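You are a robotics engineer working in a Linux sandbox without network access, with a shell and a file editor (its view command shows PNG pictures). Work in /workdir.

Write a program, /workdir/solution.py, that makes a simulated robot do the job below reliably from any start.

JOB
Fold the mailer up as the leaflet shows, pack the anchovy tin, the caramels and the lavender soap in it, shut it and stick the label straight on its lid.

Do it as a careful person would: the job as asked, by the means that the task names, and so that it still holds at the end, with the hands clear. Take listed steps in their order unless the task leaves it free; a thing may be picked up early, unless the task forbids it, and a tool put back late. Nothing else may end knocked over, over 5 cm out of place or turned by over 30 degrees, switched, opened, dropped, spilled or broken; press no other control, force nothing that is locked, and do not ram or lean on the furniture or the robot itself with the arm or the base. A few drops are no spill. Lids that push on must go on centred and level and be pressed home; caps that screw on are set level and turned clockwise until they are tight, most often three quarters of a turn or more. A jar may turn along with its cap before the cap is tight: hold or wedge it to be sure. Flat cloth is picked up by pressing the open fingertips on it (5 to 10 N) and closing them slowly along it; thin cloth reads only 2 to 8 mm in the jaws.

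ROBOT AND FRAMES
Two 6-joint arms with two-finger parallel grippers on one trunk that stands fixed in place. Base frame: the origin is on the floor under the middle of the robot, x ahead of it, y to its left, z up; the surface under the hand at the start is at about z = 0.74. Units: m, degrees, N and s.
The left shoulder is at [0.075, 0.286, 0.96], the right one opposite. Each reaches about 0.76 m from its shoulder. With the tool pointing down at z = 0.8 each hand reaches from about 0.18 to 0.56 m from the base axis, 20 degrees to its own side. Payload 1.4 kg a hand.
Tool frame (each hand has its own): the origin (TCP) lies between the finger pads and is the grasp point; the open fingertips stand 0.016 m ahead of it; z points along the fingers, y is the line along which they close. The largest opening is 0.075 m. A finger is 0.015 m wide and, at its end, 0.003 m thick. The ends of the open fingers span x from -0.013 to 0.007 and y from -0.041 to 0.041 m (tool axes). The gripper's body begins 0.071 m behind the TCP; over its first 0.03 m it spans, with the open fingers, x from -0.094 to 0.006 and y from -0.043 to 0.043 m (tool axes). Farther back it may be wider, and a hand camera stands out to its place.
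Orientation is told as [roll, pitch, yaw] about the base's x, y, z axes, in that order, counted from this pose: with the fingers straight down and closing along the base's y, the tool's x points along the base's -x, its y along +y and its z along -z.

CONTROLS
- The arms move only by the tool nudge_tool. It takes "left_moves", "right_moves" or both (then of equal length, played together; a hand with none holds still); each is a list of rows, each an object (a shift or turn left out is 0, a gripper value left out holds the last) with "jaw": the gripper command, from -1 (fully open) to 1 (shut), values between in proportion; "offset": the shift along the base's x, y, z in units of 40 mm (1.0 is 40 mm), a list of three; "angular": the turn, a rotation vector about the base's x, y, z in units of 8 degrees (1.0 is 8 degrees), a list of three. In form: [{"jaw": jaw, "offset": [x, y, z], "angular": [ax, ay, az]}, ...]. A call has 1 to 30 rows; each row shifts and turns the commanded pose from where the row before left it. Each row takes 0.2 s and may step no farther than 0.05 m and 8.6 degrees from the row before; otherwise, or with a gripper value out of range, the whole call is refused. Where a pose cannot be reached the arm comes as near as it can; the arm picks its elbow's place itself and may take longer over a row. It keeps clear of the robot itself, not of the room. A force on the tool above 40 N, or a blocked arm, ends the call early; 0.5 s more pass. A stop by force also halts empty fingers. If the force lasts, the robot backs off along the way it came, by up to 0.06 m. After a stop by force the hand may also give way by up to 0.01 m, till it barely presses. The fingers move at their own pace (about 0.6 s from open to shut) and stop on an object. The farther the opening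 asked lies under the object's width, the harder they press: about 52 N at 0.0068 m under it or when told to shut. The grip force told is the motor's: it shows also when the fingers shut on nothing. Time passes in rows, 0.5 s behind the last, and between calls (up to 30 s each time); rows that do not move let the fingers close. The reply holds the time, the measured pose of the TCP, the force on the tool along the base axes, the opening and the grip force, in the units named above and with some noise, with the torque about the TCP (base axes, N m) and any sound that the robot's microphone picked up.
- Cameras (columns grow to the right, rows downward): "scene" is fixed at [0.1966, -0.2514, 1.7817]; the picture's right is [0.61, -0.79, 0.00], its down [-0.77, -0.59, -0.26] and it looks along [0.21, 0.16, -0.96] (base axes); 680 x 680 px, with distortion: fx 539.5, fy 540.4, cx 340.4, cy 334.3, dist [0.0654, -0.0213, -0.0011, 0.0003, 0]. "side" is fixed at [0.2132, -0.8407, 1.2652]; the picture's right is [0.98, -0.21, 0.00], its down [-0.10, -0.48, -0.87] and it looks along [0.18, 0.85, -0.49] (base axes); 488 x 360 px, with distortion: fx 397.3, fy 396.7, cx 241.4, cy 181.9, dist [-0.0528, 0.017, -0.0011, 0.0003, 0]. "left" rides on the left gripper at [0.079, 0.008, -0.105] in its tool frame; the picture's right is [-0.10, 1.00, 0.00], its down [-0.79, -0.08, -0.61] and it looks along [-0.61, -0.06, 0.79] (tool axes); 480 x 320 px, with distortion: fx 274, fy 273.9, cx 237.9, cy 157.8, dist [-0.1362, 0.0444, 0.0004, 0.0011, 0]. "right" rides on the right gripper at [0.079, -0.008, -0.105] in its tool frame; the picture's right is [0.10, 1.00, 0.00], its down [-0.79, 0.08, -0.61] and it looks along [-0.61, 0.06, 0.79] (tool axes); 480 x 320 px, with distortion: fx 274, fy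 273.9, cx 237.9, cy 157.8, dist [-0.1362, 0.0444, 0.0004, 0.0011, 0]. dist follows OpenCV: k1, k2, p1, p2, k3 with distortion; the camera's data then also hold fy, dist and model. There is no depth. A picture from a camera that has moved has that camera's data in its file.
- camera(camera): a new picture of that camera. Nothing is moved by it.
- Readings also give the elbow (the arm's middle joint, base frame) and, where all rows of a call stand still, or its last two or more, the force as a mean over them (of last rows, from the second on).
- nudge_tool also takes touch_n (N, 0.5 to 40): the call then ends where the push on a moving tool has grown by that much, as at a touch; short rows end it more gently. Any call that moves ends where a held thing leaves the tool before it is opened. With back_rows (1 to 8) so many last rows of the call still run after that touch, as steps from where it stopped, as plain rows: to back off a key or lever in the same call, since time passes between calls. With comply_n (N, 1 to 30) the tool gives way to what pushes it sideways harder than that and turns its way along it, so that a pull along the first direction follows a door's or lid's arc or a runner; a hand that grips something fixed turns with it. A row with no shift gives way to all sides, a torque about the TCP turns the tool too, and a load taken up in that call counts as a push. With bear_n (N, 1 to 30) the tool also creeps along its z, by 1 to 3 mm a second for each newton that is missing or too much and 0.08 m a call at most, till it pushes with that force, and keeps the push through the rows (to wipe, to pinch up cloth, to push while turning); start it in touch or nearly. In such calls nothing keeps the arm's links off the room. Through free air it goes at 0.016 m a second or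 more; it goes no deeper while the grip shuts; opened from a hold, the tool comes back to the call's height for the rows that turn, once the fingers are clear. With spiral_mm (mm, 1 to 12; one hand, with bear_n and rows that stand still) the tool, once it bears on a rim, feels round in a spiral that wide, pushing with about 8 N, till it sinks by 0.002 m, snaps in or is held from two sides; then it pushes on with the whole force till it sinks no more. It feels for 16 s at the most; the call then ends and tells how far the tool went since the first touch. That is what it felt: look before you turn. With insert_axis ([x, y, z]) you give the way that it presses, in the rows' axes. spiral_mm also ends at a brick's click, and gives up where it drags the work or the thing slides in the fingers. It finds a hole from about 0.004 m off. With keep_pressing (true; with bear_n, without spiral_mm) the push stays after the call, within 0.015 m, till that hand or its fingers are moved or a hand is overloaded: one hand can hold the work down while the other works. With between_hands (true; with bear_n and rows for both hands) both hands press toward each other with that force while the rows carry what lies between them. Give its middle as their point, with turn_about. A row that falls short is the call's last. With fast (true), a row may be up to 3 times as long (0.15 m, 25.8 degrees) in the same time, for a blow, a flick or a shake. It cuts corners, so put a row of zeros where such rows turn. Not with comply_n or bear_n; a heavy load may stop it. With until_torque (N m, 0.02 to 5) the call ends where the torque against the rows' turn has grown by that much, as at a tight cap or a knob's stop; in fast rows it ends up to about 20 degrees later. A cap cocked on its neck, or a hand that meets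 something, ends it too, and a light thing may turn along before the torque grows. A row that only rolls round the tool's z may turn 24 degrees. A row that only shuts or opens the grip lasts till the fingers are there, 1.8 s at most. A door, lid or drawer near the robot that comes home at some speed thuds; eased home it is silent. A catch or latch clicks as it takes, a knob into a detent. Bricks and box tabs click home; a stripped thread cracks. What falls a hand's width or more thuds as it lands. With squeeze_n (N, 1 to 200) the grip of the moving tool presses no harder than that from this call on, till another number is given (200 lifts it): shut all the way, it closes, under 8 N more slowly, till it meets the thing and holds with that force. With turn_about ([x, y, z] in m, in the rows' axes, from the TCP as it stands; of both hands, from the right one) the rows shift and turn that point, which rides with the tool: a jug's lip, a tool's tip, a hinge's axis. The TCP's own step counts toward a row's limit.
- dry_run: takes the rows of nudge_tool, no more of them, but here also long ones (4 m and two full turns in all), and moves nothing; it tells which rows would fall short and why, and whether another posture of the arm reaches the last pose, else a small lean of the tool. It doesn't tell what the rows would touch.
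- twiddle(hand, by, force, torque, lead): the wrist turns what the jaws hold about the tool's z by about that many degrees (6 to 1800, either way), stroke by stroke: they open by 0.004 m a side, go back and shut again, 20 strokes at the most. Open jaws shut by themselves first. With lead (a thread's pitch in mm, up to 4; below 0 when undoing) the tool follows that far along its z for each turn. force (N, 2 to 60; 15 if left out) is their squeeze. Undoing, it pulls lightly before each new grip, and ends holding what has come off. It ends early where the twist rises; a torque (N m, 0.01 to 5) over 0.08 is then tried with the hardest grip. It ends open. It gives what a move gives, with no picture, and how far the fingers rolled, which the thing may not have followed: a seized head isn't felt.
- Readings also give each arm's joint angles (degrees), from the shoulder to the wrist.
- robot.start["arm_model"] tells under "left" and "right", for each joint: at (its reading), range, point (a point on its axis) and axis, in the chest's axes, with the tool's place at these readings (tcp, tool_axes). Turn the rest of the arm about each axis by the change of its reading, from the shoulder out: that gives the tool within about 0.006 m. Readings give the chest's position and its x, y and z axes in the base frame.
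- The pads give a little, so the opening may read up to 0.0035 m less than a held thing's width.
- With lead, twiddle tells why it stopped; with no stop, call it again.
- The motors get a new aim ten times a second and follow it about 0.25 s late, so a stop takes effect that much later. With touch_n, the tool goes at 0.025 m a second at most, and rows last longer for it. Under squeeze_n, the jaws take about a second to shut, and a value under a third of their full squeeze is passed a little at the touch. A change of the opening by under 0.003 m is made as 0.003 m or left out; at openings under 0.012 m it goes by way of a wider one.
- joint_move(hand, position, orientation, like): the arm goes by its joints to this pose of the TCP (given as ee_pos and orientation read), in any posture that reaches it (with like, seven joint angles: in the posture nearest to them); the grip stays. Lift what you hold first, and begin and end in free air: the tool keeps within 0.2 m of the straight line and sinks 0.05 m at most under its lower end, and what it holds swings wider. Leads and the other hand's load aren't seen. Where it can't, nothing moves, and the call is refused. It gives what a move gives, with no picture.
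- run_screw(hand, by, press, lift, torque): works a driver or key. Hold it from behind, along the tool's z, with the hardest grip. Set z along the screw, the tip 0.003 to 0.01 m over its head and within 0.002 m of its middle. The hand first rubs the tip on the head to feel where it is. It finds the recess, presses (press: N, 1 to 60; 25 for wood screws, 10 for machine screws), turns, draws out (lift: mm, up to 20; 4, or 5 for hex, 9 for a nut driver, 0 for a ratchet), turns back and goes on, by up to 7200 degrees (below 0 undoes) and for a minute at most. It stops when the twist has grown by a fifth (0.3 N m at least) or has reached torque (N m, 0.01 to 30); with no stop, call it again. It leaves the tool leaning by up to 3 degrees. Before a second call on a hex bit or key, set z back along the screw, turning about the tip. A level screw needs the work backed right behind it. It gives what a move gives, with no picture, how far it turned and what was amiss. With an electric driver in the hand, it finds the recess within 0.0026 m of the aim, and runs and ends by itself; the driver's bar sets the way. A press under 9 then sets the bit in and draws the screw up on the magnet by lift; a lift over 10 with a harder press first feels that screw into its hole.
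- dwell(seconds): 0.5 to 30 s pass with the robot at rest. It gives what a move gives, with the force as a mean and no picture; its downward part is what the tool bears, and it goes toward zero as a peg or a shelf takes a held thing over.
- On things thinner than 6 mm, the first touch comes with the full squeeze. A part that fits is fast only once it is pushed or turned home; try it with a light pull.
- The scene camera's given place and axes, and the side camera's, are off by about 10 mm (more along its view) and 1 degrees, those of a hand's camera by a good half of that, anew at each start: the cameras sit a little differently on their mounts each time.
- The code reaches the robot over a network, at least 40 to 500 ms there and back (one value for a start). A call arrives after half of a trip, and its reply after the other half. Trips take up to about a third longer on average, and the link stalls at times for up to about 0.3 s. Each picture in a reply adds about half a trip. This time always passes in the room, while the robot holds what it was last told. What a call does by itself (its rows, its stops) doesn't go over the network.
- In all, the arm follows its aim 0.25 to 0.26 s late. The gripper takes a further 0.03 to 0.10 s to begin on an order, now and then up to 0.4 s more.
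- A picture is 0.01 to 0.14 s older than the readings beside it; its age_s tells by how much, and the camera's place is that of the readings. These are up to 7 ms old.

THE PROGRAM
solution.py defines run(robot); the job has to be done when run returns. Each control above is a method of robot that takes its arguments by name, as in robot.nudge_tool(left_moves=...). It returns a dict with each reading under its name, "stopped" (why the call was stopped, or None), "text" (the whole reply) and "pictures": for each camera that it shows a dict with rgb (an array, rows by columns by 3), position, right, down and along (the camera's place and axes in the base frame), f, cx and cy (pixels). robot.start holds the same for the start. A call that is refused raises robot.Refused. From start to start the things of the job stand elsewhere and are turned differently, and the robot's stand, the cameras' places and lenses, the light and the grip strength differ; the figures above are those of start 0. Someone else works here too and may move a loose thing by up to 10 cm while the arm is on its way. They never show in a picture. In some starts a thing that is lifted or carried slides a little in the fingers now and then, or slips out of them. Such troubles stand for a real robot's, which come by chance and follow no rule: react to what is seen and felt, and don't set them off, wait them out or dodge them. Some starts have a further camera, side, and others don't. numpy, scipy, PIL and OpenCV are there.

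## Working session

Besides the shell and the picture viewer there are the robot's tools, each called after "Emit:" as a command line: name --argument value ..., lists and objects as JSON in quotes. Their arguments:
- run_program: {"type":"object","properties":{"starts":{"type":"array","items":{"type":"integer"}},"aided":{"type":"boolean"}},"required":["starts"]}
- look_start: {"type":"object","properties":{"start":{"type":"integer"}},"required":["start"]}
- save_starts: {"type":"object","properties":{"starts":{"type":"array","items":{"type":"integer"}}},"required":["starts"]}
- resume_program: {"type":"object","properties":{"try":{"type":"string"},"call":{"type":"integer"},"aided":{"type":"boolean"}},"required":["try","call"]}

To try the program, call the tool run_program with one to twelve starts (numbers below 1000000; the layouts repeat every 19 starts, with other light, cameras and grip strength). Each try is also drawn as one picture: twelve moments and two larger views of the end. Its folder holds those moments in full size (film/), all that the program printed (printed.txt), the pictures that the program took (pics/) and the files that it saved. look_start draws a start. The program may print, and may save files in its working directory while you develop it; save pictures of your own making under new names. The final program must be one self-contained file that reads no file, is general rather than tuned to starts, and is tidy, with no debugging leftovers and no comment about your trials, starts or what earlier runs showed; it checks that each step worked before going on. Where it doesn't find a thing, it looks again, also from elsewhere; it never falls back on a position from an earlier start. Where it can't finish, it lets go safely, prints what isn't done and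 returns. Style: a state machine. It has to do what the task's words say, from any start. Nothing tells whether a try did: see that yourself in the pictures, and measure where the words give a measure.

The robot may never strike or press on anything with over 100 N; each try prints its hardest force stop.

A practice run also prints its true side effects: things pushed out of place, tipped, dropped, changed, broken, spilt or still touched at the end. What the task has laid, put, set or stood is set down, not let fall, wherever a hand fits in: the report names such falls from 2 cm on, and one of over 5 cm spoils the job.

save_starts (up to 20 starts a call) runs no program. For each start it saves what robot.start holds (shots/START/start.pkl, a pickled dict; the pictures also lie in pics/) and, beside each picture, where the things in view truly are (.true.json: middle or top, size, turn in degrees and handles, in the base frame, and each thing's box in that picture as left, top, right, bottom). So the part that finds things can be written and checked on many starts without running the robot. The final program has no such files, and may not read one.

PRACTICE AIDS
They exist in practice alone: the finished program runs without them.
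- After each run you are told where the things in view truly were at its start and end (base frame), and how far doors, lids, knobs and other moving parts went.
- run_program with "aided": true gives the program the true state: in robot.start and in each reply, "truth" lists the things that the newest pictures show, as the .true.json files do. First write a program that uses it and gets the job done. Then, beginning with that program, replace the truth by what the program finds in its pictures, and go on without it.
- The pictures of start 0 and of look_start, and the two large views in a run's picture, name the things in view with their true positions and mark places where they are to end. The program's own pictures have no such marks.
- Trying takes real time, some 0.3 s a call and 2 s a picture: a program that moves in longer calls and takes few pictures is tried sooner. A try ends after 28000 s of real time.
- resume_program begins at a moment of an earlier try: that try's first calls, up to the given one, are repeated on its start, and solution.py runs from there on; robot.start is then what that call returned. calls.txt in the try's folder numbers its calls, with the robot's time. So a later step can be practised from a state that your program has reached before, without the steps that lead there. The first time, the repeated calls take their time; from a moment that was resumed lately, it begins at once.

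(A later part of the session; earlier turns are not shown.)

```bash
cd /workdir; ls; wc -l src/*.py dev/*.py; cat src/a_motion.py
```

```text
dev
old
pics
runs
shots
solution.py
src
src_v1
start0
   428 src/a_motion.py
    71 src/b_mailer.py
   124 src/c_room.py
   408 src/c_sight.py
   238 src/d_base.py
   382 src/e_fold.py
   138 src/f_pack.py
   138 src/g_lid.py
    43 dev/aid.py
    13 dev/an1.py
    17 dev/an2.py
    22 dev/an3.py
    36 dev/an4.py
    22 dev/an5.py
    15 dev/an6.py
    14 dev/an7.py
    23 dev/cal5.py
    63 dev/check.py
    53 dev/coll.py
    10 dev/coll2.py
     7 dev/crop.py
    50 dev/devrun.py
    56 dev/dry.py
    13 dev/exp_walls.py
     2 dev/facts.py
    53 dev/kin.py
    27 dev/lay.py
    14 dev/lay2.py
    24 dev/lib_dev.py
     8 dev/logv.py
    17 dev/mont.py
    34 dev/o_back.py
    25 dev/o_ear.py
    19 dev/o_hold.py
    25 dev/o_label.py
    14 dev/o_tuck.py
    14 dev/o_tuck2.py
    18 dev/o_wing.py
    14 dev/opt.py
    17 dev/ov.py
    90 dev/reh.py
    48 dev/rig.py
    59 dev/rig2.py
    11 dev/t1.py
    28 dev/t10.py
    12 dev/t11.py
    21 dev/t12.py
    20 dev/t13.py
    18 dev/t14.py
    25 dev/t15.py
     6 dev/t16.py
     5 dev/t17.py
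     6 dev/t18.py
    23 dev/t2.py
     4 dev/t20.py
    13 dev/t21.py
    10 dev/t22.py
    14 dev/t23.py
    16 dev/t3.py
    21 dev/t4.py
     6 dev/t5.py
     8 dev/t6.py
     9 dev/t7.py
    18 dev/t8.py
    25 dev/t9.py
    17 dev/v1.py
     9 dev/v2.py
    13 dev/v3.py
    83 dev/vis0.py
  3347 total
import re

import numpy as np
import cv2
from scipy.spatial.transform import Rotation

HANDS = ("left", "right")
SIDE = {"left": 1.0, "right": -1.0}
OTHER = {"left": "right", "right": "left"}
TABLE = 0.74
OPEN, SHUT = -1.0, 1.0


class Trouble(Exception):
    """A step that could not be done."""


# ---------------------------------------------------------------- geometry

def length(v):
    return np.linalg.norm(v, axis=-1)


def unit(v):
    v = np.asarray(v, float)
    return v / length(v)[..., None]


def turn(v):
    """Rotation matrix of a rotation vector."""
    return cv2.Rodrigues(np.asarray(v, float))[0]


def rx(degrees):
    return turn([np.radians(degrees), 0, 0])


def ry(degrees):
    return turn([0, np.radians(degrees), 0])


def rz(degrees):
    return turn([0, 0, np.radians(degrees)])


def frame(p=(0, 0, 0), R=np.eye(3)):
    T = np.eye(4)
    T[:3, :3] = R
    T[:3, 3] = p
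    return T


def inverse(T):
    return frame(-T[:3, :3].T @ T[:3, 3], T[:3, :3].T)


def place(T, points):
    """Points as moved by a pose, or by each of a stack of poses."""
    shift = T[..., :3, 3] if T.ndim == 2 or np.ndim(points) == 1 else T[..., None, :3, 3]
    return np.asarray(points, float) @ np.swapaxes(T[..., :3, :3], -1, -2) + shift


def gap(A, B):
    """Shift and rotation vector that lead from pose B to pose A."""
    R = A[:3, :3] @ B[:3, :3].T
    axis = np.array([R[2, 1] - R[1, 2], R[0, 2] - R[2, 0], R[1, 0] - R[0, 1]]) / 2
    sine = np.sqrt(axis @ axis)
    angle = np.arctan2(sine, (np.trace(R) - 1) / 2)
    if angle > 3.0:
        return np.r_[A[:3, 3] - B[:3, 3], Rotation.from_matrix(R).as_rotvec()]
    return np.r_[A[:3, 3] - B[:3, 3], axis * (angle / sine if sine > 1e-9 else 1.0)]


def moved(T, step):
    return frame(T[:3, 3] + step[:3], turn(step[3:]) @ T[:3, :3])


def shifted(T, shift):
    return frame(T[:3, 3] + shift, T[:3, :3])


def wrap(degrees, period=360.0):
    return (degrees + period / 2) % period - period / 2


def heading(T):
    return np.degrees(np.arctan2(T[1, 0], T[0, 0]))


def on_table(x, y, yaw):
    return frame([x, y, TABLE], rz(yaw))


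DOWN = np.diag([-1.0, 1.0, -1.0])
TIP = np.array([0.001, 0.0, 0.016])


def aim(yaw=0.0, ahead=0.0, leftward=0.0):
    """Tool axes: fingers down, turned by yaw, then swung so that they point ahead and to the left."""
    return turn(np.radians([leftward, -ahead, 0])) @ rz(yaw) @ DOWN


def tip_at(point, R, tip=TIP):
    """The tool pose that puts a point of the tool, by default its tip, on a point."""
    return frame(np.asarray(point, float) - R @ tip, R)


def attitude(R):
    """The angles of aim that give these tool axes."""
    axis = np.cross([0, 0, -1.0], R[:, 2])
    sine = np.linalg.norm(axis)
    swing = axis * (np.arctan2(sine, -R[2, 2]) / sine if sine > 1e-9 else 1.0)
    return np.array([heading(turn(-swing) @ R @ DOWN), -np.degrees(swing[1]), np.degrees(swing[0])])


def line(A, B, step=0.03, swing=5.0):
    """Poses from A to B with the tip on a straight line; the wrist never turns round the back."""
    a, b = place(A, TIP), place(B, TIP)
    first, change = attitude(A[:3, :3]), attitude(B[:3, :3]) - attitude(A[:3, :3])
    n = int(max(1, np.ceil(np.linalg.norm(b - a) / step), np.ceil(np.linalg.norm(change * [0.7, 1, 1]) / swing)))
    return [tip_at(a + (b - a) * k / n, aim(*(first + change * k / n))) for k in range(1, n + 1)]


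# ---------------------------------------------------------------- arms

JOINTS = [0, 1, 3, 4, 5, 6]
WRIST = np.array([-0.044, 0.0, -0.1663, 1.0])  # where the last two axes meet, in the tool's frame
FRICTION = np.radians([0.35, 1.35, 1.15, 0.85, 0.8, 0.85])
SAG = np.radians([0.0, 0.0, 0.3, -0.1, 0.0, 0.0])
STIFFNESS = np.array([80.0, 80, 80, 10, 10, 10])
WRIST_SAG = np.radians([0, 0, 0, 1.0, 1.5, 0])
# Errors of an arm: joint zeros, gear ratios, give under weight, backlash, foot, camera mount.
ERROR_SIZES = np.r_[[0.03] * 6, [0.012] * 6, [0, 0.002, 0.003, 0.01, 0.01, 0], [0.002] * 6,
                    [0.003] * 3, [0.006] * 3, [0.005] * 3, [0.01] * 3] + 1e-9


class Arm:
    """Kinematics of one arm, its calibration, and the state of its command."""

    contact = TIP
    adrift = False

    def __init__(self, name, start):
        model, chest = start["arm_model"][name], np.array(start["chest position"])
        self.name = name
        self.zero = np.radians(model["at"])[JOINTS]
        self.limits = np.radians(model["range"])[JOINTS]
        self.points = np.array(model["point"])[JOINTS] + chest
        self.axes = np.array([unit(model["axis"][j]) for j in JOINTS])
        self.lines = np.stack([np.c_[self.points, np.ones(6)], np.c_[self.axes, np.zeros(6)]], -1)
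        self.twists = np.zeros((6, 4, 4))
        self.twists[:, :3, :3] = np.cross(self.axes[:, None], -np.eye(3))
        self.twists[:, :3, 3] = np.cross(self.points, self.axes)
        self.tool = frame(model["tcp"] + chest, Rotation.from_matrix(np.transpose(model["tool_axes"])).as_matrix())
        self.middle = np.radians([30, 35, 85, 55, 90, 0])
        self.errors = np.zeros(len(ERROR_SIZES))
        self.lead = np.c_[-SAG, FRICTION]
        self.doubt = np.tile(np.eye(2) * np.radians(0.4) ** 2, (6, 1, 1))
        self.read(start)
        self.restart()

    def chain(self, q):
        """The tool's pose, and a point and the direction of each joint's axis; q may be a stack."""
        angles = (q - self.zero)[..., None, None]
        turns = np.eye(4) + np.sin(angles) * self.twists + (1 - np.cos(angles)) * (self.twists @ self.twists)
        for j in range(1, 6):
            turns[..., j, :, :] = turns[..., j - 1, :, :] @ turns[..., j, :, :]
        lines = turns @ self.lines
        return turns[..., 5, :, :] @ self.tool, lines[..., :3, 0], lines[..., :3, 1]

    def posture(self, T):
        """The joints, elbow up, for a stack of poses; beyond its reach the elbow comes out below zero."""
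        s, z = SIDE[self.name], T[..., :3, 2]
        wrist = T[..., :3, :] @ WRIST - [0.06, s * 0.3, 0.96]
        swing = np.arctan2(wrist[..., 1], wrist[..., 0])
        ahead = np.stack([np.cos(swing), np.sin(swing), 0 * swing], -1)
        across = np.stack([-np.sin(swing), np.cos(swing), 0 * swing], -1)
        pitch = np.arctan2(-z[..., 2], (z * ahead).sum(-1))
        out = (wrist * ahead).sum(-1) - 0.02 - 0.074 * np.cos(pitch)
        up = wrist[..., 2] + 0.074 * np.sin(pitch)
        upper, fore, kink = 0.264, np.hypot(0.245, 0.06), np.arctan2(0.06, 0.245)
        cosine = (out ** 2 + up ** 2 - upper ** 2 - fore ** 2) / (2 * upper * fore)
        bend = np.arccos(np.clip(cosine, -1, 1))
        shoulder = np.arctan2(out, up) - np.arctan2(fore * np.sin(bend), upper + fore * np.cos(bend))
        elbow = bend + kink - 3 * np.maximum(cosine - 1, 0)
        top = ahead * np.sin(pitch)[..., None] + np.cos(pitch)[..., None] * [0, 0, 1.0]
        roll = np.arctan2((T[..., :3, 1] * top).sum(-1), -(T[..., :3, 0] * top).sum(-1))
        sway = np.arcsin(np.clip((z * across).sum(-1), -1, 1))
        return np.stack([-s * swing, shoulder, elbow, pitch - shoulder - elbow + np.pi / 2, np.pi / 2 + s * sway, -s * roll], -1)

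    def jacobian(self, q):
        T, points, axes = self.chain(q)
        r = T[:3, 3] - points
        return T, np.vstack([(axes[:, [1, 2, 0]] * r[:, [2, 0, 1]] - axes[:, [2, 0, 1]] * r[:, [1, 2, 0]]).T, axes.T])

    def weight(self, q):
        """Rough torque of the arm's weight about each joint."""
        T, points, axes = self.chain(q)
        centres = np.vstack([points[0], (points[1:5] + points[2:6]) / 2, place(T, [-0.035, 0, -0.11])])
        masses = 9.81 * np.array([0, 1.4, 1.0, 0.45, 0.4, 0.7])
        moments = np.cumsum((centres * masses[:, None])[::-1], 0)[::-1] - points * np.cumsum(masses[::-1])[::-1, None]
        return axes[:, 1] * moments[:, 0] - axes[:, 0] * moments[:, 1]

    def joint_errors(self, errors, q, weight, play):
        return errors[:6] + errors[6:12] * (q - self.middle) + errors[12:18] * weight + errors[18:24] * play

    @staticmethod
    def foot(errors):
        return frame(errors[24:27], turn(errors[27:30]))

    def true_pose(self, errors, q, weight, play):
        return self.foot(errors) @ self.chain(q + self.joint_errors(errors, q, weight, play))[0]

    def recalibrate(self, errors):
        """Take new errors; the arm stays where it is."""
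        self.errors = errors
        self.goal = self.true_pose(errors, self.goal_q, self.weight(self.goal_q), 0)

    def solve(self, T):
        """Joint readings at which the tool truly has the pose T."""
        T = inverse(self.foot(self.errors)) @ T
        q = self.posture(T)
        if self.room(q) > -10:
            now, J = self.jacobian(q)
            q = q + np.linalg.solve(J.T @ J + 1e-6 * np.eye(6), J.T @ gap(T, now))
        return q - self.joint_errors(self.errors, q - self.errors[:6], self.weight(q), 0)

    def room(self, q):
        """Degrees left to the nearest joint limit, or to the stretched elbow."""
        return np.degrees(np.minimum(np.minimum(q - self.limits[:, 0], self.limits[:, 1] - q).min(-1), q[..., 2] - np.radians(28)))

    def read(self, reply):
        R = Rotation.from_euler("xyz", reply[self.name + "_orientation"], degrees=True).as_matrix() @ DOWN
        self.read_pose = frame(reply[self.name + "_ee_pos"], R)
        q = np.radians(reply[self.name + "_joint angles"])[JOINTS]
        T, J = self.jacobian(q)
        trust = np.array([10, 10, 10, 1, 1, 1.0])
        J = J * trust[:, None]
        self.q = q + np.linalg.solve(J.T @ J + np.eye(6), J.T @ (gap(self.read_pose, T) * trust))
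        self.opening = reply[self.name + "_opening"]
        self.force = np.array(reply[self.name + "_ft_force"])

    @property
    def pose(self):
        return self.true_pose(self.errors, self.q, self.weight(self.q), self.play)

    @property
    def tip(self):
        return place(self.pose, TIP)

    def restart(self):
        """Take the command to stand where the arm is."""
        self.command, self.goal_q = self.read_pose.copy(), self.q.copy()
        self.play, self.push, self.before = np.zeros(6), np.zeros(3), self.q.copy()
        self.goal = self.pose

    def wanted(self):
        return self.goal_q - self.errors[18:24] * self.play

    def order(self):
        """The command that leads the joints by their friction, their sag and the push that is asked."""
        q = self.wanted()
        lead = self.lead[:, 0] + self.play * self.lead[:, 1] - WRIST_SAG * self.weight(q)
        q = q + lead + self.levers(q).T @ self.push / STIFFNESS
        return self.chain(np.clip(q, self.limits[:, 0] + 0.04, self.limits[:, 1] - 0.04))[0]

    def levers(self, q):
        T, points, axes = self.chain(q)
        return np.cross(axes, place(T, self.contact) - points).T

    def felt(self):
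        """The force with which the tip pushes, from how far the joints are held back."""
        levers = self.levers(self.q)
        torque = (self.wanted() - self.q) * STIFFNESS + levers.T @ self.push
        trust = 1 / (FRICTION * STIFFNESS)
        return np.linalg.lstsq(levers.T * trust[:, None], torque * trust, rcond=None)[0]

    def plan(self, path, push=None):
        """The commands for a path of true poses; push is one force to ramp to, or one for each pose."""
        push = np.zeros(3) if push is None else np.asarray(push, float)
        pushes = push if push.ndim == 2 else np.linspace(self.push, push, len(path) + 1)[1:]
        joints, commands = [self.solve(T) for T in path], []
        if self.room(np.array(joints)).min() < 1.5:
            raise Trouble(f"the {self.name} hand can't reach {np.round(path[-1][:3, 3], 3)}")
        for T, q, self.push in zip(path, joints, pushes):
            self.play = np.clip(self.play + (q - self.goal_q) / np.radians(0.15), -1, 1)
            self.goal, self.goal_q = T, q
            commands.append(self.order())
        return commands

    def learn(self):
        """After a move in free air: refine by how much each joint has to be led."""
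        miss, went = self.wanted() - self.q, self.q - self.before
        drift = np.radians(0.04 + 0.15 * min(1.0, np.abs(went).max() / 0.3)) ** 2
        for j in range(6):
            self.doubt[j] += np.eye(2) * drift
            sliding = went[j] * self.play[j] > np.radians(0.15)
            if abs(self.play[j]) > 0.9 and (sliding or miss[j] * self.play[j] > 0) and abs(miss[j]) < 0.05:
                row = np.array([1.0, self.play[j]])
                gain = self.doubt[j] @ row / (row @ self.doubt[j] @ row + np.radians(0.13) ** 2)
                self.lead[j] = np.clip(self.lead[j] + gain * miss[j], [-0.017, 0.0], [0.017, 0.044])
                self.doubt[j] -= np.outer(gain, row @ self.doubt[j])

    def correct(self):
        """The command that takes up what the joints still lack."""
        miss = self.wanted() - self.q
        self.play = np.where(np.abs(miss) > np.radians([0.1, 0.15, 0.15, 0.25, 0.25, 0.4]), np.sign(miss), self.play)
        return self.order()

    def miss(self):
        return gap(self.goal, self.pose)


class Hands:
    """Moves both arms along paths of true tool poses."""

    carrying = False

    def __init__(self, robot):
        self.robot = robot
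        self.arms = {h: Arm(h, robot.start) for h in HANDS}
        self.reply = robot.start
        self.heard = ""

    def __getitem__(self, hand):
        return self.arms[hand]

    def call(self, tool, **arguments):
        reply = getattr(self.robot, tool)(**arguments)
        if "left_ee_pos" in reply:
            self.reply = reply
            self.heard += "".join(row for row in reply["text"].splitlines() if row.startswith("heard"))
            for arm in self.arms.values():
                arm.read(reply)
        return reply

    def send(self, commands, jaws=None, free=False, **options):
        """Play lists of commands, one for each hand that moves; free says that they end in free air.

        Gives the reason of a stop. Card that springs from between the fingers is none: the move goes on.
        """
        count = max(len(c) for c in commands.values())
        commands = {h: c + c[-1:] * (count - len(c)) for h, c in commands.items()}
        jaws = {h: np.pad(np.atleast_1d(j), (0, count), "edge") for h, j in (jaws or {}).items() if j is not None}
        rows, sources = {h: [] for h in commands}, []
        for h in commands:
            self[h].before = self[h].q.copy()
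        for k in range(count):
            steps = {h: gap(c[k], self[h].command) for h, c in commands.items()}
            parts = int(max(max(np.linalg.norm(s[:3]) / 0.048, np.linalg.norm(s[3:]) / 0.145) for s in steps.values())) + 1
            sources += [k] * parts
            for h, s in steps.items():
                row = {"offset": (s[:3] / parts / 0.04).tolist(), "angular": (np.degrees(s[3:]) / parts / 8).tolist()}
                rows[h] += [{**row, "jaw": float(jaws[h][k])} if h in jaws else row] * parts
                self[h].command = moved(self[h].command, s)
        for first in range(0, len(sources), 30):
            reply = self.call("nudge_tool", **{h + "_moves": r[first:first + 30] for h, r in rows.items()}, **options)
            stop = reply["stopped"]
            for arm in self.arms.values():
                arm.adrift |= bool(stop)
            if stop and "left the tool" in stop and not self.carrying:
                row = re.search(r"row (\d+)", stop)
                k = sources[min(first + (int(row[1]) if row else 30), len(sources)) - 1]
                rest = {h: commands[h][k:] if h in commands else [self[h].command] for h in HANDS}
                for arm in self.arms.values():
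                    arm.command = arm.read_pose.copy()
                return self.send(rest, {h: j[k:] for h, j in jaws.items()}, **options)
            if stop or "out of reach" in reply["text"]:
                for h in HANDS if stop else rows:
                    self[h].restart()
                if not stop:
                    raise Trouble("an arm fell short of its path")
                return stop
        for h in rows:
            if free and not self[h].adrift:
                self[h].learn()
        return None

    def anchor(self, hand):
        """In free air: make sure that the command stands where it is thought to."""
        arm = self[hand]
        angles = Rotation.from_matrix(arm.command[:3, :3] @ DOWN).as_euler("xyz", degrees=True)
        try:
            self.call("joint_move", hand=hand, position=arm.command[:3, 3].tolist(), orientation=angles.tolist(),
                      like=self.reply[hand + "_joint angles"])
            arm.adrift = False
        except self.robot.Refused:
            arm.adrift = True

    def follow(self, paths, jaws=None, rest=0, pushes=None, **options):
        commands = {h: self[h].plan(path, (pushes or {}).get(h)) for h, path in paths.items()}
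        return self.send({h: c + c[-1:] * rest for h, c in commands.items()}, jaws, **options)

    def go(self, hand, *poses, step=0.03, jaw=None, rest=0, push=None, **options):
        """Straight lines through the poses."""
        path = [self[hand].goal]
        for T in poses:
            path += line(path[-1], T, step)
        return self.follow({hand: path[1:]}, {hand: jaw}, rest, {hand: push}, **options)

    def press(self, hand, push, rows=3):
        """Stay, and push with this force."""
        return self.follow({hand: [self[hand].goal] * rows}, pushes={hand: push})

    def settle(self, hand, within=0.0012, tries=3):
        """In free air: correct the command till the tip is where it should be."""
        arm = self[hand]
        for _ in range(tries):
            miss = arm.miss()
            if np.linalg.norm(miss[:3]) < within and np.linalg.norm(miss[3:]) < 0.015:
                break
            self.send({hand: [arm.correct()] * 2}, free=True)

    def limber(self):
        """Rock all joints a little, to learn their friction."""
        middle = {h: self[h].goal_q.copy() for h in HANDS}
        for sign in (1, -1, 1, -1):
            paths = {}
            for h, arm in self.arms.items():
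                end = middle[h] + sign * np.radians([2, 2, -2, 2, 2, 2])
                paths[h] = [arm.true_pose(arm.errors, q, arm.weight(q), 0) for q in np.linspace(arm.goal_q, end, 5)[1:]]
            self.follow(paths, rest=1, free=True)

    def grip(self, hand, jaw, **options):
        return self.send({hand: [self[hand].command] * 2}, {hand: jaw}, **options)

    def picture(self, camera):
        return self.call("camera", camera=camera)["pictures"][camera]
```

```bash
cd /workdir; cat src/b_mailer.py src/c_room.py
```

```text
# ---------------------------------------------------------------- the things
# The mailer's own frame: origin under the middle of the floor panel, x toward the lid, y to the left, z up.

CARD = 0.0028
UP = np.array([0.0, 0.0, 1.0])


def mirrored(half):
    return half + [(x, -y) for x, y in half[::-1]]


def cut_blank():
    """Each panel as (parent, point on its crease, direction away from the crease, outline on the flat blank)."""
    notch = [(-120.8 + 11 * np.cos(a), 11 * np.sin(a)) for a in np.radians([22, 56, 90])]
    tuck = [(236.8, 81.5), (274, 81.5), (286, 77), (292.8, 62)]
    ear = [(61, 95), (61, 148), (103.5, 148), (117.8, 122.5), (119, 95)]
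    wing = [(124, 87.5), (128, 100), (136.8, 112), (173.5, 140), (210.5, 140), (229.5, 87.5)]
    panels = {
        "floor": (None, (0, 0), (1, 0), mirrored([(-59, 98.3), (59, 98.3)])),
        "front": ("floor", (-59, 0), (-1, 0), mirrored(notch + [(-120.8, 95), (-59, 95)])),
        "back": ("floor", (59, 0), (1, 0), mirrored([(59, 95), (122.2, 95)])),
        "lid": ("back", (122.2, 0), (1, 0), mirrored([(122.2, 87.5), (236.8, 87.5)])),
        "tuck": ("lid", (236.8, 0), (1, 0), mirrored(tuck)),
    }
    for hand, s in SIDE.items():
        sided = {
            "front ear": ("front", 95, [(-x, y) for x, y in ear]),
            "back ear": ("back", 95, ear),
            "wing": ("lid", 87.5, wing),
            "outer": ("floor", 98.3, [(-59.8, 98.3), (-59.8, 161.3), (59.8, 161.3), (59.8, 98.3)]),
            "top": (hand + " outer", 161.3, [(-56, 161.3), (-56, 168.2), (56, 168.2), (56, 161.3)]),
            "inner": (hand + " top", 168.2, [(-56, 168.2), (-53, 227), (53, 227), (56, 168.2)]),
        }
        for name, (parent, crease, outline) in sided.items():
            panels[f"{hand} {name}"] = (parent, (0, s * crease), (0, s), [(x, s * y) for x, y in outline])
    return {name: (parent, np.r_[np.array(point) / 1000, CARD / 2], np.r_[out, 0.0], np.array(outline) / 1000)
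            for name, (parent, point, out, outline) in panels.items()}


PANELS = cut_blank()


def folded(angles):
    """For each panel, the pose that takes points of the flat blank to their folded place."""
    poses = {None: np.eye(4)}
    for name, (parent, point, out, _) in PANELS.items():
        R = turn(np.array([out[1], -out[0], 0]) * np.radians(angles.get(name, 0.0)))
        poses[name] = poses[parent] @ frame(point - R @ point, R)
    return poses


def hinges(panel):
    """The creases between a panel and the floor."""
    return [] if panel == "floor" else [panel] + hinges(PANELS[panel][0])


def rectangle(length, width):
    return np.array([(1, 1), (-1, 1), (-1, -1), (1, -1)]) * [length / 2, width / 2]


CREASES = [name for name in PANELS if name != "floor"]
GOODS = {
    "anchovy tin": {"size": (0.092, 0.048, 0.018), "hand": "left", "bed": 0.054, "lean": 10},
    "caramels": {"size": (0.085, 0.042, 0.018), "hand": "left", "bed": -0.057, "lean": -10},
    "lavender soap": {"size": (0.062, 0.040, 0.018), "hand": "right", "bed": -0.003, "lean": 0},
}
LABEL = rectangle(0.092, 0.091)  # in the feeder's frame, whose x points from the label's free end into the feeder
FEEDER, FEEDER_TOP = rectangle(0.118, 0.12) + [0.036, 0], 0.075
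LEAFLET = frame(R=ry(-59))  # the sheet, in the frame of the middle of its lower edge


# ---------------------------------------------------------------- keeping clear

def arm_balls():
    """Balls that cover an arm: link, place, radius and which way the ball goes with the jaws."""
    balls = [(0, x, 0, 0.007, 0.05, 0) for x in (-0.2, -0.165, -0.125, -0.085, -0.045)]
    balls += [(0, -0.25, 0, -0.044, 0.066, 0), (1, -0.036, 0, 0.027, 0.047, 0), (1, 0.07, 0, -0.067, 0.031, 0),
              (1, 0.045, 0, -0.03, 0.035, 0), (1, 0.03, 0, -0.04, 0.03, 0), (1, 0.04, 0, -0.074, 0.033, 0),
              (2, 0, 0, -0.03, 0.03, 0), (3, -0.044, 0, -0.14, 0.031, 0), (3, -0.044, 0, -0.11, 0.031, 0),
              (3, 0.088, 0, -0.115, 0.025, 0), (3, 0.04, 0, -0.125, 0.012, 0)]
    pairs = [(1, 0, 0.012, 0, 0.033, 0), (3, -0.1, 0.034, -0.099, 0.013, 0), (3, -0.085, 0.035, -0.105, 0.016, 0),
             (3, -0.044, 0.04, -0.1, 0.014, 0)]
    pairs += [(3, x, y, -0.086, 0.015, 0) for x in (-0.08, -0.056, -0.032, -0.009) for y in (0.01, 0.029)]
    for z, thick in ((-0.06, 0.024), (-0.045, 0.017), (-0.03, 0.011), (-0.018, 0.008), (-0.008, 0.006), (0.002, 0.0045), (0.01, 0.0035)):
        r = max(thick / 2, 0.003)
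        back = np.interp(z, [-0.058, -0.03, 0.016], [-0.094, -0.047, -0.005]) + 1.3 * r
        count = int((0.007 - back) / max(1.5 * r, 0.008)) + 2
        pairs += [(3, x, thick - r, z, r, 1) for x in np.linspace(0.007 - r, min(back, 0.007 - r), count)]
    return np.array(balls + pairs + [(k, x, -y, z, r, -j) for k, x, y, z, r, j in pairs])


BALLS = arm_balls()
RADII = BALLS[:, 4]


def balls_at(arm, q, opening, balls=BALLS):
    """The middles of an arm's balls; q and the opening may be stacks."""
    T, points, axes = arm.chain(q)
    pitch, top, roll = axes[..., 3, :], SIDE[arm.name] * axes[..., 4, :], -SIDE[arm.name] * axes[..., 5, :]
    fore = unit(points[..., 3, :] - points[..., 2, :])
    fore = fore * np.cos(0.24) + np.cross(pitch, fore) * np.sin(0.24)
    links = [np.stack([fore, pitch, np.cross(fore, pitch), points[..., 3, :]], -2),
             np.stack([top, pitch, np.cross(top, pitch), points[..., 3, :]], -2),
             np.stack([top, np.cross(roll, top), roll, points[..., 5, :]], -2), np.swapaxes(T[..., :3, :], -1, -2)]
    local = np.c_[balls[:, 1:4], np.ones(len(balls))]
    middles = np.empty(q.shape[:-1] + (len(balls), 3))
    for k, link in enumerate(links):
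        middles[..., balls[:, 0] == k, :] = local[balls[:, 0] == k] @ link
    return middles + balls[:, 5:6] * (np.asarray(opening)[..., None] / 2 * T[..., :3, 1])[..., None, :]


class Slab:
    """A convex outline with a thickness, standing on the x-y plane of a pose."""

    def __init__(self, pose, outline, thickness):
        outline = cv2.convexHull(np.float32(outline))[:, 0].astype(float)
        sides = unit(np.roll(outline, -1, 0) - outline)
        normals = np.c_[sides[:, 1], -sides[:, 0]]
        normals = np.vstack([normals, unit(normals + np.roll(normals, 1, 0))])
        planes = np.c_[normals, 0 * normals[:, 0], -(normals * np.vstack([outline, outline])).sum(1)]
        self.planes = np.vstack([[0, 0, 1, -thickness / 2], planes]) @ inverse(pose)
        self.half = thickness / 2

    def distance(self, points):
        """How far points lie outside the slab; below zero inside it."""
        off = self.planes[:, :3] @ points.reshape(-1, 3).T + self.planes[:, 3:]
        beside, above = off[1:].max(0), abs(off[0]) - self.half
        outside = np.hypot(np.maximum(beside, 0), np.maximum(above, 0))
        return (outside + np.minimum(np.maximum(beside, above), 0)).reshape(points.shape[:-1])


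def off_robot(points):
    """How far points lie from the robot's trunk and shoulders."""
    x, y, z = np.moveaxis(points, -1, 0)
    ahead, above = x - 0.16, abs(z - 0.8275) - 0.0375
    trunk = np.hypot(np.maximum(ahead, 0), np.maximum(above, 0)) + np.minimum(np.maximum(ahead, above), 0)
    return np.minimum(trunk, np.sqrt((x - 0.065) ** 2 + (abs(y) - 0.3) ** 2 + np.maximum(z - 0.96, 0) ** 2) - 0.055)


def between(balls, radii, others, other_radii):
    """The least room between two sets of balls, or stacks of sets."""
    squares = (balls ** 2).sum(-1)[..., None] + (others ** 2).sum(-1)[..., None, :] - 2 * balls @ np.swapaxes(others, -1, -2)
    return (np.sqrt(np.maximum(squares, 0)) - radii[:, None] - other_radii).min((-1, -2))


class Router:
    """Finds ways for one arm between slabs, the table, the robot and the other arm."""

    def __init__(self, hands, hand, slabs, opening, load=None):
        self.arm, self.slabs, self.opening, self.load = hands[hand], slabs, opening, load
        other = hands[OTHER[hand]]
        self.other = balls_at(other, other.posture(other.goal), other.opening)

    def room(self, poses):
        """The least room (m) that is left at each pose; a degree of a joint counts as 3 mm."""
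        poses = np.asarray(poses)
        q = self.arm.posture(poses)
        balls, radii = balls_at(self.arm, q, self.opening), RADII
        rooms = [(self.arm.room(q - self.arm.errors[:6]) - 2.5) * 0.003, (off_robot(balls) - radii).min(-1) - 0.008,
                 between(balls, radii, self.other, radii) - 0.008,
                 (balls[..., 2] - radii + np.where(BALLS[:, 5] == 0, -0.004, 0.03)).min(-1) - TABLE]
        if self.load is not None:
            balls, radii = np.concatenate([balls, place(poses, self.load)], -2), np.r_[radii, [0.009] * len(self.load)]
        return np.min(rooms + [(slab.distance(balls) - radii).min(-1) for slab in self.slabs], 0)

    def route(self, goal, margin=0.02):
        """Poses that lead to the goal."""
        start, s = self.arm.goal, SIDE[self.arm.name]
        first, last = self.room([start, goal])
        if last < -0.01:
            raise Trouble(f"the {self.arm.name} hand has no room at {np.round(goal[:3, 3], 3)}")
        ends = np.array([np.r_[place(T, TIP), attitude(T[:3, :3])] for T in (start, goal)])
        home = np.array([0.3, s * 0.28, TABLE + 0.14, 0, 12, 0])
        ways = [[], [np.r_[home[:3], ends[1, 3:]]], [np.r_[home[:3], ends[0, 3:]]], [home], list(ends + [0, 0, 0.05, 0, 0, 0])]
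        chance = np.random.default_rng(0)
        for k in range(200):
            count = 1 if k < 70 else 2
            middles = [ends[0] + (ends[1] - ends[0]) * (j + chance.uniform(0.1, 0.9)) / count for j in range(count)]
            ways.append([m + [-0.02, s * 0.04, 0.04, 0, 5, 0] + chance.normal(0, [0.05, 0.08, 0.04, 30, 12, 12]) for m in middles])
        best, most = None, -0.025
        for way in ways:
            poses = [tip_at(v[:3], aim(*v[3:])) for v in way] + [goal]
            path = np.array([T for A, B in zip([start] + poses, poses) for T in line(A, B, 0.022, 8.0)])
            due = np.minimum(margin, np.minimum(*[room - 0.003 + 0.15 * length(place(path, TIP) - end[:3])
                                                  for room, end in zip((first, last), ends)]))
            spare = (self.room(path) - due).min()
            if spare > most and self.arm.room(self.arm.posture(path) - self.arm.errors[:6]).min() > 2.5:
                best, most = poses, spare
            if most >= -0.001:
                break
        if best is None:
            raise Trouble(f"the {self.arm.name} hand finds no way to {np.round(goal[:3, 3], 3)}")
        return best
```

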